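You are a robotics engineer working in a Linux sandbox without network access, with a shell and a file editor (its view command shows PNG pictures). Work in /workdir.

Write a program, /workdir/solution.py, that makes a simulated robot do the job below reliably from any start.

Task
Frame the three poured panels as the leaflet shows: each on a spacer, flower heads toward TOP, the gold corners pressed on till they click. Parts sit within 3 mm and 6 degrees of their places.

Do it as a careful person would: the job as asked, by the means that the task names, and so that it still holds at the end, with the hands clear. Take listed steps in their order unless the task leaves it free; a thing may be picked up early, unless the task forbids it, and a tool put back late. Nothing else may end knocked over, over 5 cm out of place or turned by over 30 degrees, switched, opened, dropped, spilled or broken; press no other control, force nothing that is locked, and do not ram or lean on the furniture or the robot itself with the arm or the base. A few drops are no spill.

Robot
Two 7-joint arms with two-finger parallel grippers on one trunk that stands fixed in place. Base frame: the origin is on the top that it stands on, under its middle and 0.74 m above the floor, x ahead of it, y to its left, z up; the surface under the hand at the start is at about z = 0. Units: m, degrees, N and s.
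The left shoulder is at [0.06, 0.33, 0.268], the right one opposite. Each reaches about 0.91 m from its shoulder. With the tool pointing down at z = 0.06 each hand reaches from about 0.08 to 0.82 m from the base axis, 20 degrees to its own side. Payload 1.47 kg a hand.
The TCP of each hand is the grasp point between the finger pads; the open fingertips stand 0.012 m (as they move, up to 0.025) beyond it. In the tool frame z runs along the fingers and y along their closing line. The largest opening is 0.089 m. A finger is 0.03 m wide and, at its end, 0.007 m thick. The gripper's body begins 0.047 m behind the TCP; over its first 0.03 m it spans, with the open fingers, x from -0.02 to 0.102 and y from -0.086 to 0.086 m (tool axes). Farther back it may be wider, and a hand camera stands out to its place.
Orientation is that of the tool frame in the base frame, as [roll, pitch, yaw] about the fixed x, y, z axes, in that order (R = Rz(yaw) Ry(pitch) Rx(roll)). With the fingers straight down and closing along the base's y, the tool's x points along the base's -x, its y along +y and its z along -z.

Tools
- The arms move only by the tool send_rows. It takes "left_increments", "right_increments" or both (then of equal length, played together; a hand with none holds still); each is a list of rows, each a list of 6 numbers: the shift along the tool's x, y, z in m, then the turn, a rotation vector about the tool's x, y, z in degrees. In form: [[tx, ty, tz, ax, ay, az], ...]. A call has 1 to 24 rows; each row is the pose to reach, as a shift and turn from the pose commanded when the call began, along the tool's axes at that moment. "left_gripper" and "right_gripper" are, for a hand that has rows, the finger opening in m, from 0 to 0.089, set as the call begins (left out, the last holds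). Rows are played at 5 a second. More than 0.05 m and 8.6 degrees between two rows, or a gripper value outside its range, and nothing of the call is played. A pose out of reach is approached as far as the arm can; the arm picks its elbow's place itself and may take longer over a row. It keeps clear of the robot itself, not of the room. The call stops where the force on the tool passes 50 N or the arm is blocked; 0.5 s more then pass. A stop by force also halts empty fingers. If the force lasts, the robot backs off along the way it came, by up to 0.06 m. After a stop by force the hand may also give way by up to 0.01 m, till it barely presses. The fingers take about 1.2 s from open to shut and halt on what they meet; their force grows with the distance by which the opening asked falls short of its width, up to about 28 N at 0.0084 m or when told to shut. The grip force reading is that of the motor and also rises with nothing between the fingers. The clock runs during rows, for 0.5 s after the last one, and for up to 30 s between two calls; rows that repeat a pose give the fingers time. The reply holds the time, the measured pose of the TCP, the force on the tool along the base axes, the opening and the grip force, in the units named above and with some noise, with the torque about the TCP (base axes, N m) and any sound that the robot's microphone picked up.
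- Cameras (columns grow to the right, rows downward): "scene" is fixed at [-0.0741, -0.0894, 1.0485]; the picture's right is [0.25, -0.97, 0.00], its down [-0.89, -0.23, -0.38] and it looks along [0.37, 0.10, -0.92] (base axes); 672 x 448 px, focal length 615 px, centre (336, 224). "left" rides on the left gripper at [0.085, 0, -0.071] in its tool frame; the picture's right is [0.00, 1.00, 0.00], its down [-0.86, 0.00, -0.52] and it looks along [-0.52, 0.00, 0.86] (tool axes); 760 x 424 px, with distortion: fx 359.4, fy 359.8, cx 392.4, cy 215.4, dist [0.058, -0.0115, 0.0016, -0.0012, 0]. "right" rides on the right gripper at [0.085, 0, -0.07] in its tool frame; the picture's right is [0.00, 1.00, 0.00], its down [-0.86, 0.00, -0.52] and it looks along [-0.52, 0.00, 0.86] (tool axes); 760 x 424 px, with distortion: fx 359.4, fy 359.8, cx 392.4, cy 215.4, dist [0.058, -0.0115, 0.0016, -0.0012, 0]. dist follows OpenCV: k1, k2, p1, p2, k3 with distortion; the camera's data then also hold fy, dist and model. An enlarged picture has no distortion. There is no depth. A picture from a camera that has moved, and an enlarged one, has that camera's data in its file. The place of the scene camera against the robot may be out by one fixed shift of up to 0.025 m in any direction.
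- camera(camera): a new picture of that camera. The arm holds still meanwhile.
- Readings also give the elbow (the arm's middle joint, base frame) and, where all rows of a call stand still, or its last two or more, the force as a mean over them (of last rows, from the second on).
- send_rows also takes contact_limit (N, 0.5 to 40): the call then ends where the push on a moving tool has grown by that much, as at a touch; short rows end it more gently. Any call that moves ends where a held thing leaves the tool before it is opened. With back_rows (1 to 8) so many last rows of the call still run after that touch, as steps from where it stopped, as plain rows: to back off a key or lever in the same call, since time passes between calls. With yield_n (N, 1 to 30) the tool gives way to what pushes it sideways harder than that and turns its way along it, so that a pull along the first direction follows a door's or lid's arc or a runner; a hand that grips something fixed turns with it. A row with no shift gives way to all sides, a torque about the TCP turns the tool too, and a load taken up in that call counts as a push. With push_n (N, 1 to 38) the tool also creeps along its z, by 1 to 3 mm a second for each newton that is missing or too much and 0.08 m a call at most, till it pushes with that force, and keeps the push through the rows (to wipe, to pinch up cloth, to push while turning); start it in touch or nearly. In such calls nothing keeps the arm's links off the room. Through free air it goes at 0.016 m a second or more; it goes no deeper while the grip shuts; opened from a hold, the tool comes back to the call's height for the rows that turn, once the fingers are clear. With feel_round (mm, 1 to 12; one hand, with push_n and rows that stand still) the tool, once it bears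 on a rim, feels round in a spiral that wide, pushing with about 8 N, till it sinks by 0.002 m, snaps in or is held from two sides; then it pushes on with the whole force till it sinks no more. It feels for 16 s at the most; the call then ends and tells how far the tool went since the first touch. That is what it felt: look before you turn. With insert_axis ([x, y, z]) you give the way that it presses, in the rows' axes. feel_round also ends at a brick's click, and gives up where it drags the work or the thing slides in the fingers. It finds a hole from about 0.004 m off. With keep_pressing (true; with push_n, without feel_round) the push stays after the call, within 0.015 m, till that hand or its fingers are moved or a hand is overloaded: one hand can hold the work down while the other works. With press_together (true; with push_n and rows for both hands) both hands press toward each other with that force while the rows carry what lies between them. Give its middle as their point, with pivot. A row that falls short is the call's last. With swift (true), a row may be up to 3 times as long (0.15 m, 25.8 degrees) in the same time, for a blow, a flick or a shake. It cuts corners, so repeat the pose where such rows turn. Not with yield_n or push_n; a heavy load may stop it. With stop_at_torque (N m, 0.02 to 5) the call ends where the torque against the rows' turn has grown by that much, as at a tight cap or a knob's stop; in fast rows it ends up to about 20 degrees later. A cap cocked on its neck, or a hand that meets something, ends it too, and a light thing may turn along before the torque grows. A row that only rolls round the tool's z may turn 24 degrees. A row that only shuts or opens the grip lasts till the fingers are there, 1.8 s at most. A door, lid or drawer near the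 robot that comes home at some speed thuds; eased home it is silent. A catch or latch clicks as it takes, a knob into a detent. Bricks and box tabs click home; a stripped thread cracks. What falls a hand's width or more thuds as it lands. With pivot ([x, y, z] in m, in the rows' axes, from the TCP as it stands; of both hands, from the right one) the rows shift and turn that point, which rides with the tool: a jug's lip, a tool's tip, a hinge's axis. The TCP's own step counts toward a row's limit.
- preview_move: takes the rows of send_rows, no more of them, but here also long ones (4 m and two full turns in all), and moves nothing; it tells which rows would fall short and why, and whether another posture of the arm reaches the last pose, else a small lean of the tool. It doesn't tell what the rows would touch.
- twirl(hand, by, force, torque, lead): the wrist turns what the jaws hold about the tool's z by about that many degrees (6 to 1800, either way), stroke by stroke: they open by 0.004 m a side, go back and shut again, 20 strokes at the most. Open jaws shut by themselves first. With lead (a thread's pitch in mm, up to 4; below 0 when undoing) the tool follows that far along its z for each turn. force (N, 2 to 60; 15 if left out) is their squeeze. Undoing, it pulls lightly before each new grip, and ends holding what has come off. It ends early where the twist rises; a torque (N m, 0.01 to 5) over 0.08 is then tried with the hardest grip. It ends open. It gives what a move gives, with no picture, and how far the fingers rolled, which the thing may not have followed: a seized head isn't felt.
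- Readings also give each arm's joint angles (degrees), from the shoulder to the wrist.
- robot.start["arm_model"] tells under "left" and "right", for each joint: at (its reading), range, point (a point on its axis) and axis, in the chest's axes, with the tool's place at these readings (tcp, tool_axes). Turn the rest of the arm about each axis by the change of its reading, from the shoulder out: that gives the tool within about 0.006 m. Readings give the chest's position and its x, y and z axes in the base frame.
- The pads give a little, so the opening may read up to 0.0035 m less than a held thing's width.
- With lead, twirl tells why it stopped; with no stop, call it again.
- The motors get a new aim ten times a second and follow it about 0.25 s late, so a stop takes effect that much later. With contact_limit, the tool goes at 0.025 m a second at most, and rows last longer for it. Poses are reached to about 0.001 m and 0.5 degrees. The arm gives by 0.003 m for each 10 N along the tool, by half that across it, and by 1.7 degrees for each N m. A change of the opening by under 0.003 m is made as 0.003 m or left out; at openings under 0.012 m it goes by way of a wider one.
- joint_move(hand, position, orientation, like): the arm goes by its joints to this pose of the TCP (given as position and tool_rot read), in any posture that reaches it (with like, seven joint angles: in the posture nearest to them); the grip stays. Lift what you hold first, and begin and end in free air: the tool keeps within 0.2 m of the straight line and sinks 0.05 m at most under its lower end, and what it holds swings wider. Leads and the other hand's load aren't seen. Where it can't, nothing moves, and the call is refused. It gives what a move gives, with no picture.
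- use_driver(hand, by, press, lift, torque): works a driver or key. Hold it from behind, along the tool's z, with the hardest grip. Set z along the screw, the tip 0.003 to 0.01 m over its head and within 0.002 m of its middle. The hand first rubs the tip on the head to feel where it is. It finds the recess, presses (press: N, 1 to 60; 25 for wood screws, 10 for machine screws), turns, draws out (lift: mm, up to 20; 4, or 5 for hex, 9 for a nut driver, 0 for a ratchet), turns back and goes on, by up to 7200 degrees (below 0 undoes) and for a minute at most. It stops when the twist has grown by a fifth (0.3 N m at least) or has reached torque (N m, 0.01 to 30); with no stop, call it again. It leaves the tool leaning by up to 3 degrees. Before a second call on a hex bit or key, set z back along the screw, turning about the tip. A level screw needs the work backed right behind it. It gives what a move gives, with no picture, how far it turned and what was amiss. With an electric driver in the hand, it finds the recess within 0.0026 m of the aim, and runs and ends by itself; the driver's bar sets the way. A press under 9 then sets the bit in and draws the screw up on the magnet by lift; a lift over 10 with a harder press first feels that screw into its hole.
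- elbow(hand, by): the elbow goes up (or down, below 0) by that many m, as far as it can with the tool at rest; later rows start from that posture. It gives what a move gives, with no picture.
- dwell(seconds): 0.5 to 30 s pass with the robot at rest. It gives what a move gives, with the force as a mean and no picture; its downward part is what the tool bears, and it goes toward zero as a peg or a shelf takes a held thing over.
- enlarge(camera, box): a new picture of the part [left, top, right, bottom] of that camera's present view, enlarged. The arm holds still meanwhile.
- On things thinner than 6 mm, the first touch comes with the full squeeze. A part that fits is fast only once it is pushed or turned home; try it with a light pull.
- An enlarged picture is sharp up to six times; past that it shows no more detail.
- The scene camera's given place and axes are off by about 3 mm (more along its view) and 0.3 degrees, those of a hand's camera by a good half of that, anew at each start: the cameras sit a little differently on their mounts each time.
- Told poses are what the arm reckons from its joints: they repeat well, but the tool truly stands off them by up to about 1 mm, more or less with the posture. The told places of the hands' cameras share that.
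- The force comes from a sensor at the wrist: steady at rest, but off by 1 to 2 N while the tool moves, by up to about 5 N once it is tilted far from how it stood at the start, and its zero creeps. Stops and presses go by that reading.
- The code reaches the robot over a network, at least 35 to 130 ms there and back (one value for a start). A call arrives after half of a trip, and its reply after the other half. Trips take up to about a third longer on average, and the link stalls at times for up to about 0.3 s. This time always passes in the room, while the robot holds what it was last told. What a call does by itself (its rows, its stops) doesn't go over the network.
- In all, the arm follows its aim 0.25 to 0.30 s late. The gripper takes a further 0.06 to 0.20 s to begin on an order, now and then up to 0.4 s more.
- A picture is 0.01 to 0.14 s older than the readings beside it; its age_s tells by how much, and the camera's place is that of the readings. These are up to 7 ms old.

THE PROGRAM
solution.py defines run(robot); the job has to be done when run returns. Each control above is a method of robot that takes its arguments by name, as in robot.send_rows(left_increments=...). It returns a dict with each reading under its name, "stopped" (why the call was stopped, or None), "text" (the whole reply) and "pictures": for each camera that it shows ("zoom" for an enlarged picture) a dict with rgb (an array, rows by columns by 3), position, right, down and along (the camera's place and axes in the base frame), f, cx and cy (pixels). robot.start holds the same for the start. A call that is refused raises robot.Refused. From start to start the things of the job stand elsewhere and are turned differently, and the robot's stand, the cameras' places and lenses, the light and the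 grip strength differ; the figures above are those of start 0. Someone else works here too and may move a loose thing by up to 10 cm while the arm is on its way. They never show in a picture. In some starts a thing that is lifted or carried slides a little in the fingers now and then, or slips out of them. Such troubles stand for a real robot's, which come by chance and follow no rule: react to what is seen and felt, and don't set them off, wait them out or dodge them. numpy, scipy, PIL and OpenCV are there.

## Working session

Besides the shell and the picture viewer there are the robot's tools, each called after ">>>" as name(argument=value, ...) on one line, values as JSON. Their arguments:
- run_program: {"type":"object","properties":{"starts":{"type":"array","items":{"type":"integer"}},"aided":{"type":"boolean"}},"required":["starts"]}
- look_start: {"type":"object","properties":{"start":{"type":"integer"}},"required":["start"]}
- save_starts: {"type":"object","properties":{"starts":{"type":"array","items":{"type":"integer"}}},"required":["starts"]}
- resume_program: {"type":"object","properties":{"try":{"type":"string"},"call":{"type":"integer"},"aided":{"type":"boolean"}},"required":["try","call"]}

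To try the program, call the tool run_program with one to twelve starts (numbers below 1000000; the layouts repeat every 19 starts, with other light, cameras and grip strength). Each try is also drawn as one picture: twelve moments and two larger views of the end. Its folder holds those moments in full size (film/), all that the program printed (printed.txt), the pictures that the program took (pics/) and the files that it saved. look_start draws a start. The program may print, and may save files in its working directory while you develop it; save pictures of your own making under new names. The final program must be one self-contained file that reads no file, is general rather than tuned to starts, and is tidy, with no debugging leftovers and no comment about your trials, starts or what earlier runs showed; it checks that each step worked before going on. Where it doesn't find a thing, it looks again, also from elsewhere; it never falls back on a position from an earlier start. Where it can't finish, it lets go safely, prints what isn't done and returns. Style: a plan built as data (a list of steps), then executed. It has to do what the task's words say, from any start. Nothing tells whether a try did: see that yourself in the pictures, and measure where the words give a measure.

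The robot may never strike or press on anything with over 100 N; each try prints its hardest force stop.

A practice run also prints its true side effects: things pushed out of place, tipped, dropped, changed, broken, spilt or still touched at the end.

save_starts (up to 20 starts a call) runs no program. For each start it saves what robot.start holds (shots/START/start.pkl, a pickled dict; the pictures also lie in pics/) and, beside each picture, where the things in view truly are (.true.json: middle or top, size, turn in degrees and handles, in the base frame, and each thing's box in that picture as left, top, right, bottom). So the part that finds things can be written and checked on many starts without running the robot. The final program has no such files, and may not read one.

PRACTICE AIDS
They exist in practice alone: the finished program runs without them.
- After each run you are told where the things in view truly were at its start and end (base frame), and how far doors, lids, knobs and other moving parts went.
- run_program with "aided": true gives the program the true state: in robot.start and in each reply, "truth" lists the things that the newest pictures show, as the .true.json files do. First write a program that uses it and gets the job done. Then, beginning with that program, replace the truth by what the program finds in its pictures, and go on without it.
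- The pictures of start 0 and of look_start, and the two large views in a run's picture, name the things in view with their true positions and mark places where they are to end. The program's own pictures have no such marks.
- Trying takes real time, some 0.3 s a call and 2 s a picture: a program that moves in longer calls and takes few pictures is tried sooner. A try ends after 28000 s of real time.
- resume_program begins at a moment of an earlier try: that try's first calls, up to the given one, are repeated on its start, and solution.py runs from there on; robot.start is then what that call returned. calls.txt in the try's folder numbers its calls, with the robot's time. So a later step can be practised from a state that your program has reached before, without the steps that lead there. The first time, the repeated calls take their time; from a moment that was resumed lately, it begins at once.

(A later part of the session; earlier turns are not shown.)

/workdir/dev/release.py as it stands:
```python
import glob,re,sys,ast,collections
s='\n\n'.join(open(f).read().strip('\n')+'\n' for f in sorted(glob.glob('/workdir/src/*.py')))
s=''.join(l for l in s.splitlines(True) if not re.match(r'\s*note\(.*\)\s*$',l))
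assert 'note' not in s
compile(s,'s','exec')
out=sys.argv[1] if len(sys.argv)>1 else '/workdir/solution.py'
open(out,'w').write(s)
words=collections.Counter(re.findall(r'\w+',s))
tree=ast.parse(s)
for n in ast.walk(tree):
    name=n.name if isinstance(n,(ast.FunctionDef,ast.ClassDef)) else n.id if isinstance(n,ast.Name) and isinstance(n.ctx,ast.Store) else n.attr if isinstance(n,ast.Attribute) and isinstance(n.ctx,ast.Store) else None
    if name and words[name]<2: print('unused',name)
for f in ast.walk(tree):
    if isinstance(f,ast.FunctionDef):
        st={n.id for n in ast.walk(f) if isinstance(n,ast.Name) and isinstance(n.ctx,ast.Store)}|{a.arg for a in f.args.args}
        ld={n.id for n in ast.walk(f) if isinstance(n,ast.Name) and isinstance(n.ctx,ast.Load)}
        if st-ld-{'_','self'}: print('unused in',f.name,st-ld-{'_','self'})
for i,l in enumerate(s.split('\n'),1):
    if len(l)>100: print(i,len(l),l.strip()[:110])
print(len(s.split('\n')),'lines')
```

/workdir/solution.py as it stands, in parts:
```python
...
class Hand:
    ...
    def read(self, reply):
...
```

View /workdir/runs/039_start209/film.png

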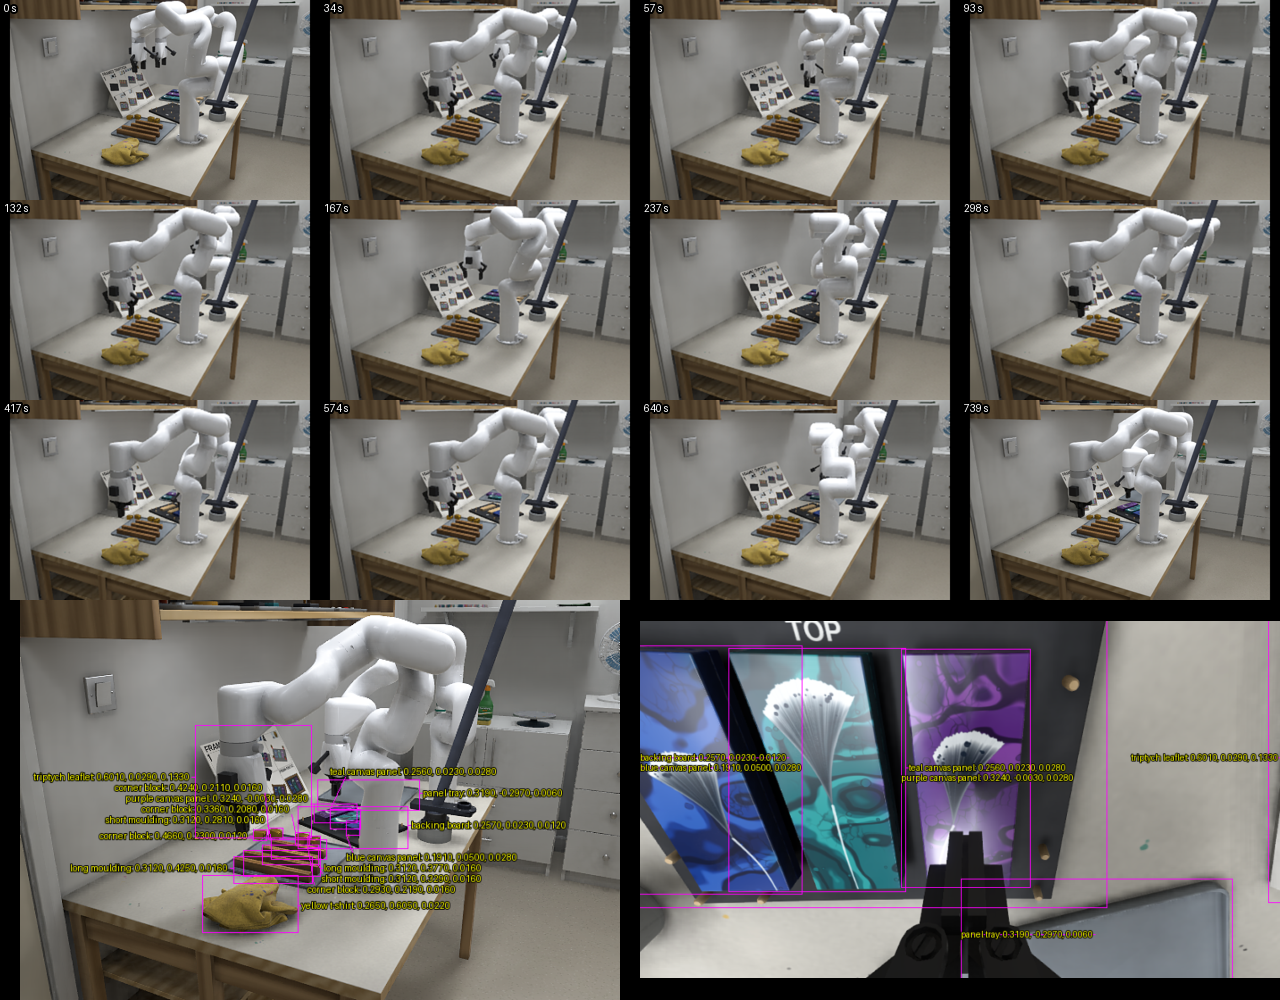

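```bash
cd /workdir && python3 dev/release.py && wc -l solution.py && python3 -c "import ast;ast.parse(open('solution.py').read())" && grep -n "note\|truth\|pickle\|open(" solution.py; rm -rf /tmp/src_040; cp -r src /tmp/src_040; cp solution.py dev/final_040.py; sed -n 1,330p solution.py
```

```text
unused run
1554 lines
1553 solution.py
"""Frames the triptych as its leaflet shows.

Lengths are in metres and angles in degrees. A pose is a 4x4 matrix. A stance is
the tool's [x, y, z, heading, lean, roll]: at heading 0 the hand camera is on the
robot's side of the fingers, and a positive lean raises it.
"""
import re
from collections import Counter
from dataclasses import dataclass, replace
from itertools import cycle, product

import cv2
import numpy as np
from scipy.optimize import least_squares
from scipy.spatial.transform import Rotation


# ------------------------------------------------------------------ the kit

@dataclass(frozen=True, eq=False)
class Kind:
    """A kind of part. Its own frame has x along it and the origin amid its underside."""
    name: str
    size: tuple
    tint: str         # the colour map that shows it
    seat: float       # height of its underside when it is home
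    entry: float      # height of its underside when it meets what guides it
    bite: float       # how far the fingertips reach down its sides
    hold: float = 0   # how far from its middle it is taken, so that the camera sees an end

    @property
    def upright(self):
        """The same part, standing as it does in the frame."""
        return UPRIGHT[self.name]

    @property
    def symmetry(self):
        """The least turn after which it lies as before."""
        return 360 if self in PANELS else 90 if self.size[0] == self.size[1] else 180


BOARD_SIZE = (0.274, 0.216, 0.012)
TRIPTYCH_SIZE = (0.197, 0.140, 0.036)  # the three panels in place, up to their faces
EDGE_X, EDGE_Y, PITCH = 0.1235, 0.095, 0.071
PEG_TOP, FRAME_TOP = 0.023, 0.046
TOP_MARK = ((-0.016, 0.016), (0.067, 0.083), (0,))
SIGNS = list(product((-1, 1), repeat=2))
FRAME_PEGS = [(i * x, j * y) for i, j in SIGNS
              for x, y in ((EDGE_X, EDGE_Y), (0.080, EDGE_Y), (EDGE_X, 0.055))]
SPACER_PEGS = list(product((-PITCH, 0, PITCH), (-0.040, 0.040)))
TRAY_FLOOR = 0.004

SPACER = Kind("spacer", (0.112, 0.034, 0.014), "warm", 0.012, PEG_TOP, 0.0115)
BLUE, TEAL, PURPLE = PANELS = [
    Kind(f"{tint} panel", (0.140, 0.055, 0.016), tint, 0.020, 0.026, 0.011)
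    for tint in ("blue", "teal", "purple")]
CORNER = Kind("corner", (0.024, 0.024, 0.034), "gold", 0.012, PEG_TOP, 0.019)
INVERTED = replace(CORNER)
LYING = replace(CORNER, size=(0.034, 0.024, 0.024), bite=0.015)
CROSSWISE = replace(LYING, size=(0.024, 0.035, 0.024))
LONG = Kind("long moulding", (0.222, 0.018, 0.024), "warm", 0.012, FRAME_TOP, 0.014, 0.040)
SHORT = replace(LONG, name="short moulding", size=(0.165, 0.018, 0.024), hold=0.014)
MOULDINGS = [LONG, SHORT]
UPTURNED = {kind: replace(kind, hold=0) for kind in MOULDINGS}
SIDEWAYS = {kind: replace(kind, size=(kind.size[0], 0.024, 0.018), bite=0.0105, hold=0)
            for kind in MOULDINGS}
UPRIGHT = {kind.name: kind for kind in (SPACER, *PANELS, CORNER, *MOULDINGS)}
KINDS = [*UPRIGHT.values(), LYING]


@dataclass(frozen=True)
class Step:
    """One part and its place on the board, whose y points to TOP."""
    kind: Kind
    x: float
    y: float
    yaw: float


PLAN = (
    [Step(SPACER, x, 0, 90) for x in (-PITCH, 0, PITCH)]
    + [Step(BLUE, -PITCH, 0, 90), Step(TEAL, 0, 0, 90), Step(PURPLE, PITCH, 0, 90)]
    + [Step(CORNER, i * EDGE_X, j * EDGE_Y, 0) for i, j in SIGNS]
    + [Step(LONG, 0, y, 0) for y in (EDGE_Y, -EDGE_Y)]
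    + [Step(SHORT, x, 0, 90) for x in (-EDGE_X, EDGE_X)]
)


# ----------------------------------------------------------------- geometry

FINGERS_DOWN = np.diag([-1.0, 1, -1, 1])
inv = np.linalg.inv
norm = np.linalg.norm


def frame(position=(0, 0, 0), yaw=0.0, pitch=0.0, roll=0.0):
    pose = np.eye(4)
    pose[:3, :3] = Rotation.from_euler("xyz", [roll, pitch, yaw], degrees=True).as_matrix()
    pose[:3, 3] = position
    return pose


def nudge(twist):
    """The pose for a shift and a rotation vector."""
    pose = np.eye(4)
    pose[:3, :3] = cv2.Rodrigues(np.radians(twist[3:]))[0]
    pose[:3, 3] = twist[:3]
    return pose


def twist_of(pose):
    return np.r_[pose[:3, 3], Rotation.from_matrix(pose[:3, :3]).as_rotvec(degrees=True)]


def apply(pose, points):
    return np.asarray(points, float) @ pose[:3, :3].T + pose[:3, 3]


def yaw_of(pose):
    return np.degrees(np.arctan2(-pose[0, 1], pose[1, 1]))


def wrap(angle, period=360):
    return (angle + period / 2) % period - period / 2


def stance_at(x, y, z, heading, lean=0):
    return np.array([x, y, z, heading, lean, 0], float)


def shifted(stance, x, y, z=0):
    return stance + (x, y, z, 0, 0, 0)


def lifted(stance, by):
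    return shifted(stance, 0, 0, by)


def tool_pose(stance):
    return frame(stance[:3], *stance[3:]) @ FINGERS_DOWN


def stance_of(pose):
    turn = Rotation.from_matrix((pose @ FINGERS_DOWN)[:3, :3])
    return np.r_[pose[:3, 3], turn.as_euler("ZYX", degrees=True)]


def box(*spans):
    return np.array(list(product(*spans)), float)


def block(size):
    """The corners of a box that stands on the origin."""
    return box((-size[0] / 2, size[0] / 2), (-size[1] / 2, size[1] / 2), (0, size[2]))


def bevelled(size, bevel=0.0006):
    """The same box with its edges taken off."""
    corners = block(size)
    inward = bevel * np.sign(corners.mean(0) - corners)
    return np.vstack([corners + inward * (1 - axis) for axis in np.eye(3)])


def peg(x, y, radius, top):
    angles = np.linspace(0, 2 * np.pi, 16, endpoint=False)
    rings = ((radius, BOARD_SIZE[2]), (radius, top - 0.002), (radius - 0.001, top))
    return np.array([(x + r * np.cos(a), y + r * np.sin(a), z) for r, z in rings for a in angles])


def fingertip(opening):
    """How far the fingertips stand beyond the TCP; they swing on links."""
    return np.sqrt(0.055 ** 2 - (opening / 2 - 0.009) ** 2) - 0.030


def finger_spans(opening):
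    """Pads, knuckles and links as boxes in the tool frame."""
    tip, spans = fingertip(opening), []
    for side in (-1, 1):
        for half, inner, outer, back, front in ((0.015, 0, 0.008, 0.018, 0),
                                                (0.015, 0, 0.014, 0.040, 0.018),
                                                (0.018, 0, 0.030, 0.060, 0.040),
                                                (0.020, 0, 0.042, 0.095, 0.060)):
            spans.append(((-half, half),
                          (side * (opening / 2 + inner), side * (opening / 2 + outer)),
                          (tip - back, tip - front)))
    return spans


# ----------------------------------------------------------------- pictures

def ramp(value, low, high):
    return np.clip((value - low) / (high - low), 0, 1)


def table_colour(rgb):
    """The colour of the bright, nearly grey pixels."""
    pixels = rgb[::4, ::4].reshape(-1, 3).astype(float)
    light = pixels.mean(1)
    grey = pixels.min(1) > 0.72 * pixels.max(1)
    chosen = pixels[grey & (light >= np.percentile(light[grey], 70))]
    return np.median(chosen, 0)


def sample(image, uv):
    """Bilinear samples at pixel places given as rows by columns by 2."""
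    uv = uv.astype(np.float32)
    return cv2.remap(image, uv[..., 0], uv[..., 1], cv2.INTER_LINEAR)


class View:
    """One hand camera picture with its colour maps and what hides parts of it."""

    def __init__(self, picture, told_mount, mount_fix, white, opening):
        self.told = camera_pose(picture)
        self.tool = self.told @ inv(told_mount)
        self.correct(mount_fix)
        self.focal = np.array([picture["f"], picture.get("fy", picture["f"])])
        self.centre = np.array([picture["cx"], picture["cy"]])
        self.distortion = np.array(picture.get("dist", np.zeros(5)), float)
        self.rgb = (picture["rgb"] / (255 * white / white.mean())).astype(np.float32)
        self.tints = self.colour_maps(table_colour(picture["rgb"]).mean() / 255)
        self.free = np.ones(self.rgb.shape[:2], np.float32)
        self.free = self.without([apply(self.tool, box(*s)) for s in finger_spans(opening)], 9)

    def correct(self, mount_fix):
        self.camera = self.told @ mount_fix
        self.eye = self.camera[:3, 3]

    def colour_maps(self, level):
        smooth = cv2.GaussianBlur(self.rgb, (0, 0), 0.8)
        hue, saturation, value = cv2.split(cv2.cvtColor(smooth, cv2.COLOR_RGB2HSV))

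        def band(low, high, soft):
            return ramp(hue, low - soft, low + soft) * ramp(hue, high + soft, high - soft)

        light = value / np.float32(level)
        vivid = ramp(saturation, 0.22, 0.36)
        warm = band(12, 80, 6) * ramp(saturation, 0.08, 0.20)
        gold = warm * ramp(hue, 36.5, 40) * ramp(saturation + (hue - 42) * 0.014, 0.42, 0.54)
        return {"light": light,
                "dark": ramp(light, 0.62, 0.48) * ramp(saturation, 0.35, 0.22),
                "warm": warm * ramp(light, 0.12, 0.20),
                "gold": gold,
                "teal": band(165, 204, 4) * vivid,
                "blue": band(209, 243, 4) * vivid,
                "purple": band(247, 300, 4) * vivid}

    def project(self, points):
        local = (points - self.eye) @ self.camera[:3, :3]
        flat = local[..., :2] / np.maximum(local[..., 2:], 0.01)
        x, y = flat[..., 0], flat[..., 1]
        k1, k2, p1, p2, k3 = self.distortion
        r2 = np.minimum(x * x + y * y, 2.5)
        gain = 1 + r2 * (k1 + r2 * (k2 + r2 * k3))
        bent = np.stack([x * gain + 2 * p1 * x * y + p2 * (r2 + 2 * x * x),
                         y * gain + 2 * p2 * x * y + p1 * (r2 + 2 * y * y)], -1)
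        return self.centre + self.focal * bent

    def silhouette(self, solid):
        """The indices of a convex solid's corners along its outline."""
        local = (solid - self.eye) @ self.camera[:3, :3]
        flat = local[:, :2] / np.maximum(local[:, 2:], 0.01)
        return cv2.convexHull((flat * 1000).astype(np.float32), returnPoints=False).ravel()

    def without(self, solids, margin):
        """The mask of free pixels, less those that the solids cover."""
        covered = np.zeros(self.free.shape, np.uint8)
        for solid in solids:
            ring = solid[self.silhouette(solid)]
            border = np.linspace(ring, np.roll(ring, -1, 0), 8, endpoint=False, axis=1)
            pixels = self.project(border.reshape(-1, 3)).clip(-5000, 5000)
            cv2.fillPoly(covered, [pixels.round().astype(np.int32)], 1)
        return self.free * (1 - cv2.dilate(covered, np.ones((margin, margin), np.uint8)))

    def mean(self, tint, points):
        """The mean of a colour map over those of the points that are in sight."""
        uv = self.project(points)[None]
        seen = sample(self.free, uv)
        return float((sample(self.tints[tint], uv) * seen).sum() / max(seen.sum(), 1))


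def camera_pose(picture):
    pose = np.eye(4)
    axes = np.column_stack([picture["right"], picture["down"], picture["along"]])
    pose[:3, :3] = Rotation.from_matrix(axes).as_matrix()
    pose[:3, 3] = picture["position"]
    return pose


@dataclass
class Edges:
    """Points on a model's outline, and where the picture shows them."""
    points: np.ndarray
    normals: np.ndarray
    pixels: np.ndarray
    weights: np.ndarray

    def errors(self, view, pose):
        return ((view.project(apply(pose, self.points)) - self.pixels) * self.normals).sum(1)


def outline(view, solid, pose, spacing):
    """Points along a convex solid's outline, with their outward normals in the picture."""
    ring = solid[view.silhouette(apply(pose, solid))]
    ends = np.roll(ring, -1, 0)
    lengths = norm(view.project(apply(pose, ends)) - view.project(apply(pose, ring)), axis=1)
    reach = np.r_[0, np.cumsum(np.minimum(lengths, 1500))]
    along = np.arange(spacing / 2, reach[-1], spacing)
    edge = np.searchsorted(reach, along, "right") - 1
    share = (along - reach[edge]) / (reach[edge + 1] - reach[edge])
    points = ring[edge] + (ends - ring)[edge] * share[:, None]
    here = view.project(apply(pose, points))
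    tangents = view.project(apply(pose, points + (ends - ring)[edge] * 1e-3)) - here
    tangents /= norm(tangents, axis=1, keepdims=True) + 1e-12
    return points, tangents[:, ::-1] * (1, -1)


def find_edges(view, shapes, pose, reach, free):
    """Looks across each outline for where its colour ends.

    A shape is (convex solid, colour map, weight). The colour maps lead from afar;
    within a reach of 3 pixels the sharpest change of colour settles the place.
    """
    found = [(np.zeros((0, 3)), np.zeros((0, 2)), np.zeros((0, 2)), np.zeros(0))]
    offsets = np.arange(-reach - 4, reach + 4.1, 0.5)
    middle = offsets[8:-8]
    for solid, tint, weight in shapes:
        points, normals = outline(view, solid, pose, 4)
        if not len(points):
            continue
```

>>> run_program(starts=[212,213,214,215,216,217,218,221,222,224,226,227])

```text
start 212: the program ran to its end; ended at 1072 s after 722 calls; force stops 0; side effects: none; picture: runs/040_start212/film.png
truly, at the start (base frame, m): backing board middle [0.332, -0.002, 0.012], turned -9.0 degrees; spacer block middle [0.244, -0.206, 0.011], turned -93.0 degrees; blue canvas panel middle [0.387, -0.384, 0.012], turned -93.0 degrees; spacer block middle [0.238, -0.267, 0.011], turned -94.0 degrees; teal canvas panel middle [0.397, -0.215, 0.012], turned -93.0 degrees; spacer block middle [0.234, -0.376, 0.011], turned -93.0 degrees; purple canvas panel middle [0.392, -0.3, 0.012], turned -93.0 degrees; long moulding middle [0.322, 0.398, 0.016], turned 179.0 degrees; long moulding middle [0.321, 0.35, 0.016], turned 179.0 degrees; short moulding middle [0.32, 0.302, 0.016], turned 179.0 degrees; short moulding middle [0.319, 0.254, 0.016], turned 179.0 degrees; corner block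 middle [0.22, 0.193, 0.016], turned -170.0 degrees; corner block middle [0.305, 0.2, 0.016], turned 115.0 degrees; corner block middle [0.347, 0.201, 0.021], turned -91.0 degrees; corner block middle [0.407, 0.199, 0.021], turned -91.0 degrees; triptych leaflet middle [0.599, 0.015, 0.133], turned -90.0 degrees
truly, at the end (base frame, m): backing board middle [0.331, -0.002, 0.012], turned -9.0 degrees; blue canvas panel middle [0.262, 0.01, 0.028], turned -9.0 degrees; teal canvas panel middle [0.332, -0.001, 0.028], turned -9.0 degrees; purple canvas panel middle [0.401, -0.014, 0.028], turned -9.0 degrees; long moulding middle [0.317, -0.096, 0.024], turned -9.0 degrees; long moulding middle [0.346, 0.091, 0.024], turned 171.0 degrees; short moulding middle [0.209, 0.018, 0.024], turned 81.0 degrees; short moulding middle [0.453, -0.021, 0.024], turned 81.0 degrees; corner block middle [0.468, 0.072, 0.029], turned 81.0 degrees; corner block middle [0.438, -0.115, 0.029], turned 171.0 degrees; corner block middle [0.224, 0.111, 0.029], turned -99.0 degrees; yellow t-shirt middle [0.265, 0.605, 0.022], its own corners (two of the hem, then the upper outer ends) [[0.315, 0.629, 0.003], [0.261, 0.599, 0.002], [0.232, 0.667, 0.001], [0.309, 0.49, 0.001]], the middle of its top edge [0.219, 0.57, 0.002], 22% lying open; moulding tray middle [0.32, 0.298, 0.006], turned -91.0 degrees; panel tray middle [0.324, -0.296, 0.006], turned -93.0 degrees
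Trouble: the fingers missed the spacer.

start 213: the program ran to its end; ended at 1217 s after 780 calls; force stops 0; side effects: none; picture: runs/040_start213/film.png
truly, at the start (base frame, m): backing board middle [0.293, 0.018, 0.012], turned 83.0 degrees; spacer block middle [0.234, -0.211, 0.011], turned -90.0 degrees; blue canvas panel middle [0.387, -0.381, 0.012], turned -90.0 degrees; spacer block middle [0.235, -0.259, 0.011], turned 91.0 degrees; teal canvas panel middle [0.387, -0.211, 0.012], turned -90.0 degrees; spacer block middle [0.234, -0.381, 0.011], turned -90.0 degrees; purple canvas panel middle [0.387, -0.296, 0.012], turned -90.0 degrees; long moulding middle [0.312, 0.425, 0.016], turned -180.0 degrees; long moulding middle [0.312, 0.377, 0.016], turned -180.0 degrees; short moulding middle [0.312, 0.329, 0.016], turned -180.0 degrees; short moulding middle [0.312, 0.281, 0.016], turned -180.0 degrees; corner block middle [0.222, 0.228, 0.021], turned -90.0 degrees; corner block middle [0.282, 0.228, 0.021], turned -90.0 degrees; corner block middle [0.485, 0.319, 0.012], turned 108.0 degrees; corner block middle [0.422, 0.274, 0.016], turned -3.0 degrees; triptych leaflet middle [0.593, 0.022, 0.133], turned -92.0 degrees
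truly, at the end (base frame, m): backing board middle [0.293, 0.02, 0.012], turned 83.0 degrees; blue canvas panel middle [0.285, -0.049, 0.028], turned 83.0 degrees; teal canvas panel middle [0.293, 0.02, 0.028], turned 83.0 degrees; purple canvas panel middle [0.301, 0.09, 0.028], turned 82.0 degrees; long moulding middle [0.387, 0.007, 0.024], turned -97.0 degrees; long moulding middle [0.199, 0.033, 0.024], turned 83.0 degrees; short moulding middle [0.308, 0.143, 0.024], turned 173.0 degrees; short moulding middle [0.276, -0.103, 0.024], turned 173.0 degrees; corner block middle [0.183, -0.09, 0.029], turned -97.0 degrees; corner block middle [0.371, -0.115, 0.029], turned 172.0 degrees; corner block middle [0.215, 0.155, 0.029], turned -7.0 degrees; corner block middle [0.403, 0.13, 0.029], turned 173.0 degrees; yellow t-shirt middle [0.265, 0.605, 0.022], its own corners (two of the hem, then the upper outer ends) [[0.315, 0.629, 0.003], [0.261, 0.599, 0.002], [0.232, 0.667, 0.001], [0.309, 0.49, 0.001]], the middle of its top edge [0.219, 0.57, 0.002], 22% lying open; moulding tray middle [0.312, 0.325, 0.006], turned -90.0 degrees; panel tray middle [0.319, -0.296, 0.006], turned -90.0 degrees
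Trouble: the fingers can't get round the blue panel.

start 214: the program ran to its end; ended at 1317 s after 868 calls; force stops 0; side effects: none; picture: runs/040_start214/film.png
truly, at the start (base frame, m): backing board middle [0.305, -0.016, 0.012], turned -170.0 degrees; spacer block middle [0.223, -0.252, 0.011], turned -91.0 degrees; blue canvas panel middle [0.372, -0.425, 0.012], turned -91.0 degrees; spacer block middle [0.221, -0.337, 0.011], turned -91.0 degrees; teal canvas panel middle [0.376, -0.255, 0.012], turned -91.0 degrees; spacer block middle [0.219, -0.422, 0.011], turned -91.0 degrees; purple canvas panel middle [0.374, -0.34, 0.012], turned -91.0 degrees; long moulding middle [0.312, 0.375, 0.016], turned -180.0 degrees; long moulding middle [0.312, 0.327, 0.016], turned -180.0 degrees; short moulding middle [0.312, 0.279, 0.016], turned -180.0 degrees; short moulding middle [0.312, 0.231, 0.016], turned -180.0 degrees; corner block middle [0.429, 0.234, 0.016], turned -81.0 degrees; corner block middle [0.247, 0.178, 0.016], turned -125.0 degrees; corner block middle [0.387, 0.168, 0.016], turned 155.0 degrees; corner block middle [0.483, 0.241, 0.012], turned -139.0 degrees; triptych leaflet middle [0.592, -0.015, 0.133], turned -92.0 degrees
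truly, at the end (base frame, m): backing board middle [0.306, -0.016, 0.012], turned -169.0 degrees; blue canvas panel middle [0.375, -0.004, 0.028], turned -169.0 degrees; teal canvas panel middle [0.307, -0.016, 0.028], turned -169.0 degrees; purple canvas panel middle [0.237, -0.028, 0.028], turned -169.0 degrees; long moulding middle [0.289, 0.078, 0.024], turned -169.0 degrees; long moulding middle [0.324, -0.109, 0.024], turned 11.0 degrees; short moulding middle [0.428, 0.007, 0.024], turned 101.0 degrees; short moulding middle [0.185, -0.039, 0.024], turned 101.0 degrees; corner block middle [0.445, -0.086, 0.029], turned 11.0 degrees; corner block middle [0.167, 0.055, 0.029], turned -79.0 degrees; corner block middle [0.202, -0.132, 0.029], turned -80.0 degrees; yellow t-shirt middle [0.265, 0.555, 0.022], its own corners (two of the hem, then the upper outer ends) [[0.315, 0.579, 0.003], [0.261, 0.549, 0.002], [0.232, 0.617, 0.001], [0.309, 0.44, 0.001]], the middle of its top edge [0.219, 0.52, 0.002], 22% lying open; panel tray middle [0.306, -0.339, 0.006], turned -91.0 degrees; moulding tray middle [0.312, 0.275, 0.006], turned -90.0 degrees
Trouble: the spacer slipped out of the fingers.
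Trouble: the fingers can't get round the purple panel.

start 215: the program ran to its end; ended at 1081 s after 695 calls; force stops 0; side effects: none; picture: runs/040_start215/film.png
truly, at the start (base frame, m): backing board middle [0.332, -0.008, 0.012], turned 13.0 degrees; blue canvas panel middle [0.385, -0.38, 0.012], turned -90.0 degrees; teal canvas panel middle [0.393, -0.209, 0.012], turned 83.0 degrees; purple canvas panel middle [0.385, -0.295, 0.012], turned -90.0 degrees; long moulding middle [0.339, 0.415, 0.016], turned 176.0 degrees; long moulding middle [0.336, 0.367, 0.016], turned 176.0 degrees; short moulding middle [0.333, 0.319, 0.016], turned 176.0 degrees; short moulding middle [0.33, 0.271, 0.016], turned 176.0 degrees; corner block middle [0.236, 0.224, 0.021], turned -94.0 degrees; corner block middle [0.296, 0.22, 0.021], turned -94.0 degrees; corner block middle [0.408, 0.207, 0.016], turned -130.0 degrees; corner block middle [0.484, 0.297, 0.012], turned 18.0 degrees; triptych leaflet middle [0.599, 0.015, 0.133], turned -90.0 degrees; panel tray middle [0.317, -0.295, 0.006], turned -90.0 degrees; moulding tray middle [0.333, 0.315, 0.006], turned -94.0 degrees
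truly, at the end (base frame, m): backing board middle [0.332, -0.008, 0.012], turned 13.0 degrees; blue canvas panel middle [0.264, -0.022, 0.028], turned 13.0 degrees; teal canvas panel middle [0.331, -0.008, 0.028], turned 13.0 degrees; purple canvas panel middle [0.4, 0.009, 0.028], turned 13.0 degrees; long moulding middle [0.353, -0.1, 0.024], turned 12.0 degrees; long moulding middle [0.311, 0.085, 0.024], turned -167.0 degrees; short moulding middle [0.452, 0.019, 0.024], turned -77.0 degrees; corner block middle [0.473, -0.074, 0.029], turned 102.0 degrees; corner block middle [0.432, 0.112, 0.029], turned -168.0 degrees; yellow t-shirt middle [0.265, 0.605, 0.022], its own corners (two of the hem, then the upper outer ends) [[0.315, 0.629, 0.003], [0.261, 0.599, 0.002], [0.232, 0.667, 0.001], [0.309, 0.49, 0.001]], the middle of its top edge [0.219, 0.57, 0.002], 22% lying open; moulding tray middle [0.332, 0.315, 0.006], turned -94.0 degrees; panel tray middle [0.317, -0.295, 0.006], turned -90.0 degrees

start 216: the program ran to its end; ended at 1280 s after 870 calls; force stops 0; side effects: none; picture: runs/040_start216/film.png
truly, at the start (base frame, m): backing board middle [0.299, 0.032, 0.012], turned -90.0 degrees; spacer block middle [0.217, -0.216, 0.011], turned -88.0 degrees; blue canvas panel middle [0.375, -0.382, 0.012], turned -88.0 degrees; spacer block middle [0.219, -0.301, 0.011], turned -88.0 degrees; teal canvas panel middle [0.37, -0.212, 0.012], turned -88.0 degrees; spacer block middle [0.234, -0.377, 0.011], turned -54.0 degrees; purple canvas panel middle [0.372, -0.297, 0.012], turned -88.0 degrees; long moulding middle [0.312, 0.425, 0.016], turned -180.0 degrees; long moulding middle [0.312, 0.377, 0.016],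 turned -180.0 degrees; short moulding middle [0.312, 0.329, 0.016], turned -180.0 degrees; short moulding middle [0.312, 0.281, 0.016], turned -180.0 degrees; corner block middle [0.471, 0.217, 0.012], turned 166.0 degrees; corner block middle [0.272, 0.244, 0.016], turned 163.0 degrees; corner block middle [0.342, 0.228, 0.021], turned -90.0 degrees; corner block middle [0.2, 0.246, 0.016], turned 58.0 degrees; moulding tray middle [0.312, 0.325, 0.006], turned -90.0 degrees
truly, at the end (base frame, m): backing board middle [0.298, 0.033, 0.012], turned -90.0 degrees; blue canvas panel middle [0.298, 0.104, 0.028], turned -90.0 degrees; teal canvas panel middle [0.298, 0.035, 0.028], turned -90.0 degrees; purple canvas panel middle [0.299, -0.036, 0.028], turned -90.0 degrees; long moulding middle [0.203, 0.033, 0.024], turned 90.0 degrees; long moulding middle [0.392, 0.033, 0.024], turned -90.0 degrees; short moulding middle [0.298, -0.09, 0.024], turned -180.0 degrees; short moulding middle [0.297, 0.157, 0.024], turned 180.0 degrees; corner block middle [0.203, -0.091, 0.029], turned 1.0 degrees; corner block middle [0.202, 0.156, 0.029], turned -180.0 degrees; corner block middle [0.393, -0.09, 0.029], turned 90.0 degrees; yellow t-shirt middle [0.265, 0.605, 0.022], its own corners (two of the hem, then the upper outer ends) [[0.315, 0.629, 0.003], [0.261, 0.599, 0.002], [0.232, 0.667, 0.001], [0.309, 0.49, 0.001]], the middle of its top edge [0.219, 0.57, 0.002], 22% lying open; moulding tray middle [0.312, 0.325, 0.006], turned -90.0 degrees; panel tray middle [0.304, -0.298, 0.006], turned -88.0 degrees
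Trouble: the fingers missed the corner.

start 217: the program ran to its end; ended at 1224 s after 800 calls; force stops 0; side effects: none; picture: runs/040_start217/film.png
truly, at the start (base frame, m): backing board middle [0.232, 0.013, 0.012], turned -85.0 degrees; spacer block middle [0.238, -0.217, 0.011], turned -93.0 degrees; blue canvas panel middle [0.384, -0.393, 0.012], turned -93.0 degrees; spacer block middle [0.234, -0.302, 0.011], turned -93.0 degrees; teal canvas panel middle [0.391, -0.224, 0.012], turned -93.0 degrees; spacer block middle [0.231, -0.387, 0.011], turned -93.0 degrees; purple canvas panel middle [0.387, -0.309, 0.012], turned -93.0 degrees; long moulding middle [0.312, 0.425, 0.016], turned -180.0 degrees; long moulding middle [0.312, 0.377, 0.016], turned -180.0 degrees; short moulding middle [0.312, 0.329, 0.016], turned -180.0 degrees; short moulding middle [0.312, 0.281, 0.016], turned -180.0 degrees; corner block middle [0.203, 0.232, 0.016], turned 42.0 degrees; corner block middle [0.392, 0.21, 0.016], turned -88.0 degrees; corner block middle [0.423, 0.254, 0.016], turned 25.0 degrees; corner block middle [0.486, 0.278, 0.012], turned 111.0 degrees; triptych leaflet middle [0.599, 0.015, 0.133], turned -90.0 degrees
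truly, at the end (base frame, m): backing board middle [0.232, 0.013, 0.012], turned -85.0 degrees; blue canvas panel middle [0.225, 0.083, 0.028], turned -85.0 degrees; teal canvas panel middle [0.233, 0.013, 0.028], turned -85.0 degrees; purple canvas panel middle [0.239, -0.057, 0.028], turned -85.0 degrees; long moulding middle [0.137, 0.005, 0.024], turned 95.0 degrees; long moulding middle [0.326, 0.021, 0.024], turned 95.0 degrees; short moulding middle [0.243, -0.11, 0.024], turned -175.0 degrees; short moulding middle [0.221, 0.136, 0.024], turned -175.0 degrees; corner block middle [0.337, -0.102, 0.029], turned -85.0 degrees; corner block middle [0.127, 0.128, 0.029], turned 95.0 degrees; corner block middle [0.316, 0.144, 0.029], turned 5.0 degrees; corner block middle [0.148, -0.118, 0.029], turned -86.0 degrees; yellow t-shirt middle [0.265, 0.605, 0.022], its own corners (two of the hem, then the upper outer ends) [[0.315, 0.629, 0.003], [0.261, 0.599, 0.002], [0.232, 0.667, 0.001], [0.309, 0.49, 0.001]], the middle of its top edge [0.219, 0.57, 0.002], 22% lying open; moulding tray middle [0.312, 0.325, 0.006], turned -90.0 degrees; panel tray middle [0.319, -0.306, 0.006], turned -93.0 degrees

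start 218: the program ran to its end; ended at 1348 s after 909 calls; force stops 0; side effects: none; picture: runs/040_start218/film.png
truly, at the start (base frame, m): backing board middle [0.307, 0.067, 0.012], turned -88.0 degrees; spacer block middle [0.232, -0.16, 0.011], turned -90.0 degrees; blue canvas panel middle [0.385, -0.33, 0.012], turned -90.0 degrees; spacer block middle [0.232, -0.245, 0.011], turned -90.0 degrees; teal canvas panel middle [0.385, -0.16, 0.012], turned -90.0 degrees; spacer block middle [0.232, -0.33, 0.011], turned -90.0 degrees; purple canvas panel middle [0.385, -0.245, 0.012], turned -90.0 degrees; long moulding middle [0.312, 0.475, 0.016], turned -180.0 degrees; long moulding middle [0.312, 0.427, 0.016], turned -180.0 degrees; short moulding middle [0.312, 0.379, 0.016], turned -180.0 degrees; short moulding middle [0.312, 0.331, 0.016], turned -180.0 degrees; corner block middle [0.197, 0.263, 0.016], turned -80.0 degrees; corner block middle [0.203, 0.311, 0.016], turned 17.0 degrees; corner block middle [0.465, 0.311, 0.012], turned 90.0 degrees; corner block middle [0.423, 0.287, 0.016], turned 88.0 degrees; panel tray middle [0.317, -0.245, 0.006], turned -90.0 degrees
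truly, at the end (base frame, m): backing board middle [0.305, 0.067, 0.012], turned -88.0 degrees; blue canvas panel middle [0.301, 0.137, 0.028], turned -88.0 degrees; teal canvas panel middle [0.304, 0.069, 0.028], turned -88.0 degrees; purple canvas panel middle [0.308, -0.003, 0.028], turned -87.0 degrees; long moulding middle [0.21, 0.063, 0.024], turned 92.0 degrees; long moulding middle [0.399, 0.072, 0.024], turned 92.0 degrees; short moulding middle [0.299, 0.19, 0.024], turned -178.0 degrees; short moulding middle [0.31, -0.056, 0.024], turned -178.0 degrees; corner block middle [0.405, -0.052, 0.029], turned 93.0 degrees; corner block middle [0.215, -0.06, 0.029], turned 2.0 degrees; corner block middle [0.395, 0.195, 0.029], turned 3.0 degrees; corner block middle [0.205, 0.187, 0.029], turned 3.0 degrees; yellow t-shirt middle [0.265, 0.655, 0.022], its own corners (two of the hem, then the upper outer ends) [[0.315, 0.679, 0.003], [0.261, 0.649, 0.002], [0.232, 0.717, 0.001], [0.309, 0.54, 0.001]], the middle of its top edge [0.219, 0.62, 0.002], 22% lying open; moulding tray middle [0.312, 0.375, 0.006], turned -90.0 degrees; panel tray middle [0.317, -0.245, 0.006], turned -90.0 degrees
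Trouble: the blue panel slipped out of the fingers.

start 221: the program ran to its end; ended at 1275 s after 830 calls; force stops 0; side effects: none; picture: runs/040_start221/film.png
truly, at the start (base frame, m): backing board middle [0.206, -0.094, 0.012], turned -86.0 degrees; spacer block middle [0.224, -0.321, 0.011], turned -90.0 degrees; blue canvas panel middle [0.376, -0.492, 0.012], turned -90.0 degrees; spacer block middle [0.224, -0.406, 0.011], turned -90.0 degrees; teal canvas panel middle [0.377, -0.322, 0.012], turned -90.0 degrees; spacer block middle [0.223, -0.491, 0.011], turned -90.0 degrees; purple canvas panel middle [0.377, -0.407, 0.012], turned -90.0 degrees; long moulding middle [0.312, 0.325, 0.016], turned -180.0 degrees; long moulding middle [0.312, 0.277, 0.016], turned -180.0 degrees; short moulding middle [0.312, 0.229, 0.016], turned -180.0 degrees; short moulding middle [0.312, 0.181, 0.016], turned -180.0 degrees; corner block middle [0.481, 0.242, 0.012], turned -12.0 degrees; corner block middle [0.332, 0.142, 0.016], turned -25.0 degrees; corner block middle [0.402, 0.128, 0.021], turned -90.0 degrees; triptych leaflet middle [0.591, -0.184, 0.133], turned -93.0 degrees; panel tray middle [0.309, -0.407, 0.006], turned -90.0 degrees
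truly, at the end (base frame, m): backing board middle [0.209, -0.095, 0.012], turned -86.0 degrees; blue canvas panel middle [0.204, -0.026, 0.028], turned -86.0 degrees; teal canvas panel middle [0.209, -0.095, 0.028], turned -86.0 degrees; purple canvas panel middle [0.214, -0.166, 0.028], turned -86.0 degrees; long moulding middle [0.304, -0.089, 0.024], turned -86.0 degrees; long moulding middle [0.114, -0.102, 0.024], turned 94.0 degrees; short moulding middle [0.217, -0.219, 0.024], turned -176.0 degrees; corner block middle [0.312, -0.212, 0.029], turned -86.0 degrees; corner block middle [0.122, -0.225, 0.029], turned -86.0 degrees; corner block middle [0.105, 0.021, 0.029], turned -86.0 degrees; yellow t-shirt middle [0.265, 0.505, 0.022], its own corners (two of the hem, then the upper outer ends) [[0.316, 0.528, 0.003], [0.261, 0.499, 0.002], [0.233, 0.567, 0.001], [0.309, 0.39, 0.001]], the middle of its top edge [0.22, 0.47, 0.002], 22% lying open; panel tray middle [0.309, -0.407, 0.006], turned -90.0 degrees
Trouble: the fingers missed the purple panel.

start 222: the program ran to its end; ended at 1021 s after 650 calls; force stops 0; side effects: none; picture: runs/040_start222/film.png
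truly, at the start (base frame, m): backing board middle [0.263, 0.008, 0.012], turned 90.0 degrees; spacer block middle [0.232, -0.21, 0.011], turned -90.0 degrees; blue canvas panel middle [0.385, -0.38, 0.012], turned -90.0 degrees; spacer block middle [0.232, -0.295, 0.011], turned -90.0 degrees; teal canvas panel middle [0.385, -0.21, 0.012], turned -90.0 degrees; spacer block middle [0.232, -0.38, 0.011], turned -90.0 degrees; purple canvas panel middle [0.385, -0.295, 0.012], turned -90.0 degrees; long moulding middle [0.312, 0.425, 0.016], turned -180.0 degrees; long moulding middle [0.312, 0.377, 0.016], turned -180.0 degrees; short moulding middle [0.312, 0.329, 0.016], turned -180.0 degrees; short moulding middle [0.312, 0.281, 0.016], turned -180.0 degrees; corner block middle [0.222, 0.228, 0.021], turned -90.0 degrees; corner block middle [0.282, 0.228, 0.021], turned -90.0 degrees; corner block middle [0.322, 0.234, 0.016], turned 82.0 degrees; corner block middle [0.402, 0.228, 0.021], turned -90.0 degrees; triptych leaflet middle [0.599, 0.015, 0.133], turned -90.0 degrees
truly, at the end (base frame, m): backing board middle [0.262, 0.009, 0.012], turned 90.0 degrees; blue canvas panel middle [0.262, -0.061, 0.028], turned 90.0 degrees; teal canvas panel middle [0.262, 0.009, 0.028], turned 90.0 degrees; purple canvas panel middle [0.261, 0.08, 0.028], turned 90.0 degrees; long moulding middle [0.357, 0.009, 0.024], turned -90.0 degrees; long moulding middle [0.167, 0.008, 0.024], turned -90.0 degrees; short moulding middle [0.261, 0.133, 0.024], turned 180.0 degrees; short moulding middle [0.262, -0.115, 0.024], turned -180.0 degrees; corner block middle [0.357, 0.133, 0.029], turned 0.0 degrees; corner block middle [0.167, -0.115, 0.029], turned 180.0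 degrees; corner block middle [0.167, 0.132, 0.029], turned -180.0 degrees; corner block middle [0.357, -0.114, 0.029], turned -180.0 degrees; yellow t-shirt middle [0.265, 0.605, 0.022], its own corners (two of the hem, then the upper outer ends) [[0.315, 0.629, 0.003], [0.261, 0.599, 0.002], [0.232, 0.667, 0.001], [0.309, 0.49, 0.001]], the middle of its top edge [0.219, 0.57, 0.002], 22% lying open; moulding tray middle [0.312, 0.325, 0.006], turned -90.0 degrees; panel tray middle [0.317, -0.295, 0.006], turned -90.0 degrees

start 224: the program ran to its end; ended at 1265 s after 858 calls; force stops 0; side effects: none; picture: runs/040_start224/film.png
truly, at the start (base frame, m): backing board middle [0.323, -0.026, 0.012], turned -1.0 degrees; spacer block middle [0.237, -0.213, 0.011], turned -93.0 degrees; blue canvas panel middle [0.382, -0.39, 0.012], turned -93.0 degrees; spacer block middle [0.233, -0.298, 0.011], turned -93.0 degrees; teal canvas panel middle [0.39, -0.22, 0.012], turned -93.0 degrees; spacer block middle [0.229, -0.383, 0.011], turned -93.0 degrees; purple canvas panel middle [0.386, -0.305, 0.012], turned -93.0 degrees; long moulding middle [0.312, 0.425, 0.016], turned -180.0 degrees; long moulding middle [0.312, 0.377, 0.016], turned -180.0 degrees; short moulding middle [0.312, 0.329, 0.016], turned -180.0 degrees; short moulding middle [0.312, 0.281, 0.016], turned -180.0 degrees; corner block middle [0.485, 0.311, 0.012], turned -143.0 degrees; corner block middle [0.423, 0.304, 0.016], turned 86.0 degrees; corner block middle [0.304, 0.221, 0.016], turned -131.0 degrees; corner block middle [0.351, 0.213, 0.016], turned -25.0 degrees; panel tray middle [0.318, -0.302, 0.006], turned -93.0 degrees
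truly, at the end (base frame, m): backing board middle [0.322, -0.025, 0.012], turned -1.0 degrees; blue canvas panel middle [0.252, -0.023, 0.028], turned -1.0 degrees; teal canvas panel middle [0.321, -0.025, 0.028], turned -1.0 degrees; purple canvas panel middle [0.391, -0.026, 0.028], turned -1.0 degrees; long moulding middle [0.321, -0.12, 0.024], turned -1.0 degrees; long moulding middle [0.322, 0.07, 0.024], turned 179.0 degrees; short moulding middle [0.445, -0.026, 0.024], turned 89.0 degrees; short moulding middle [0.198, -0.024, 0.024], turned 89.0 degrees; corner block middle [0.446, 0.069, 0.029], turned 180.0 degrees; corner block middle [0.444, -0.121, 0.029], turned 179.0 degrees; corner block middle [0.199, 0.072, 0.029], turned 0.0 degrees; yellow t-shirt middle [0.265, 0.605, 0.022], its own corners (two of the hem, then the upper outer ends) [[0.315, 0.629, 0.003], [0.261, 0.599, 0.002], [0.232, 0.667, 0.001], [0.309, 0.49, 0.001]], the middle of its top edge [0.219, 0.57, 0.002], 22% lying open; moulding tray middle [0.312, 0.325, 0.006], turned -90.0 degrees; panel tray middle [0.318, -0.302, 0.006], turned -93.0 degrees
Trouble: the fingers can't get round the corner.

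start 226: the program ran to its end; ended at 1247 s after 779 calls; force stops 0; side effects: none; picture: runs/040_start226/film.png
truly, at the start (base frame, m): backing board middle [0.309, -0.272, 0.012], turned -92.0 degrees; spacer block middle [0.211, -0.498, 0.011], turned -99.0 degrees; blue canvas panel middle [0.335, -0.69, 0.012], turned -99.0 degrees; spacer block middle [0.197, -0.582, 0.011], turned -99.0 degrees; teal canvas panel middle [0.362, -0.522, 0.012], turned -99.0 degrees; spacer block middle [0.184, -0.666, 0.011], turned -99.0 degrees; purple canvas panel middle [0.348, -0.606, 0.012], turned -99.0 degrees; long moulding middle [0.312, 0.125, 0.016], turned -180.0 degrees; long moulding middle [0.312, 0.077, 0.016], turned -180.0 degrees; short moulding middle [0.312, 0.029, 0.016], turned -180.0 degrees; short moulding middle [0.312, -0.019, 0.016], turned -180.0 degrees; corner block middle [0.289, -0.075, 0.016], turned -99.0 degrees; corner block middle [0.37, -0.09, 0.016], turned -7.0 degrees; corner block middle [0.464, -0.085, 0.012], turned -40.0 degrees; corner block middle [0.48, -0.008, 0.012], turned 174.0 degrees; moulding tray middle [0.312, 0.025, 0.006], turned -90.0 degrees
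truly, at the end (base frame, m): backing board middle [0.309, -0.263, 0.012], turned -92.0 degrees; blue canvas panel middle [0.311, -0.193, 0.028], turned -92.0 degrees; teal canvas panel middle [0.309, -0.262, 0.028], turned -92.0 degrees; purple canvas panel middle [0.308, -0.333, 0.028], turned -92.0 degrees; long moulding middle [0.214, -0.261, 0.024], turned 89.0 degrees; long moulding middle [0.404, -0.266, 0.024], turned 88.0 degrees; short moulding middle [0.306, -0.386, 0.024], turned 178.0 degrees; short moulding middle [0.312, -0.14, 0.024], turned 179.0 degrees; corner block middle [0.217, -0.137, 0.029], turned -1.0 degrees; corner block middle [0.407, -0.142, 0.029], turned 89.0 degrees; corner block middle [0.211, -0.384, 0.029], turned -1.0 degrees; corner block middle [0.401, -0.389, 0.029], turned 88.0 degrees; panel tray middle [0.281, -0.595, 0.006], turned -99.0 degrees; yellow t-shirt middle [0.265, 0.305, 0.022], its own corners (two of the hem, then the upper outer ends) [[0.315, 0.329, 0.003], [0.261, 0.299, 0.002], [0.232, 0.367, 0.001], [0.309, 0.19, 0.001]], the middle of its top edge [0.22, 0.27, 0.002], 22% lying open; triptych leaflet middle [0.576, -0.346, 0.133], turned -91.0 degrees
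Trouble: the fingers missed the spacer.

start 227: the program ran to its end; ended at 1049 s after 714 calls; force stops 0; side effects: none; picture: runs/040_start227/film.png
truly, at the start (base frame, m): backing board middle [0.299, -0.271, 0.012], turned 9.0 degrees; spacer block middle [0.207, -0.487, 0.011], turned -103.0 degrees; blue canvas panel middle [0.317, -0.688, 0.012], turned -103.0 degrees; spacer block middle [0.188, -0.57, 0.011], turned -103.0 degrees; teal canvas panel middle [0.356, -0.522, 0.012], turned -103.0 degrees; spacer block middle [0.181, -0.616, 0.011], turned -103.0 degrees; purple canvas panel middle [0.336, -0.605, 0.012], turned -103.0 degrees; long moulding middle [0.327, 0.123, 0.016], turned 177.0 degrees; long moulding middle [0.324, 0.075, 0.016], turned 177.0 degrees; short moulding middle [0.322, 0.027, 0.016], turned 177.0 degrees; short moulding middle [0.319, -0.021, 0.016], turned 177.0 degrees; corner block middle [0.202, -0.041, 0.016], turned 74.0 degrees; corner block middle [0.286, -0.072, 0.021], turned -93.0 degrees; corner block middle [0.434, 0.015, 0.016], turned 80.0 degrees; corner block middle [0.389, -0.079, 0.016], turned -179.0 degrees; triptych leaflet middle [0.586, -0.2, 0.133], turned -92.0 degrees
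truly, at the end (base frame, m): backing board middle [0.298, -0.271, 0.012], turned 9.0 degrees; spacer block middle [0.228, -0.282, 0.019], turned 9.0 degrees; blue canvas panel middle [0.228, -0.282, 0.028], turned 8.0 degrees; teal canvas panel middle [0.297, -0.271, 0.028], turned 9.0 degrees; purple canvas panel middle [0.367, -0.26, 0.028], turned 9.0 degrees; long moulding middle [0.313, -0.365, 0.024], turned 9.0 degrees; long moulding middle [0.284, -0.177, 0.024], turned 9.0 degrees; short moulding middle [0.177, -0.29, 0.024], turned 99.0 degrees; short moulding middle [0.421, -0.252, 0.024], turned -81.0 degrees; corner block middle [0.162, -0.196, 0.029], turned -170.0 degrees; corner block middle [0.191, -0.384, 0.029], turned 99.0 degrees; corner block middle [0.406, -0.158, 0.029], turned 99.0 degrees; corner block middle [0.435, -0.346, 0.029], turned -171.0 degrees; panel tray middle [0.27, -0.589, 0.006], turned -103.0 degrees; yellow t-shirt middle [0.265, 0.305, 0.022], its own corners (two of the hem, then the upper outer ends) [[0.315, 0.329, 0.003], [0.261, 0.299, 0.002], [0.232, 0.367, 0.001], [0.309, 0.19, 0.001]], the middle of its top edge [0.22, 0.27, 0.002], 22% lying open
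```

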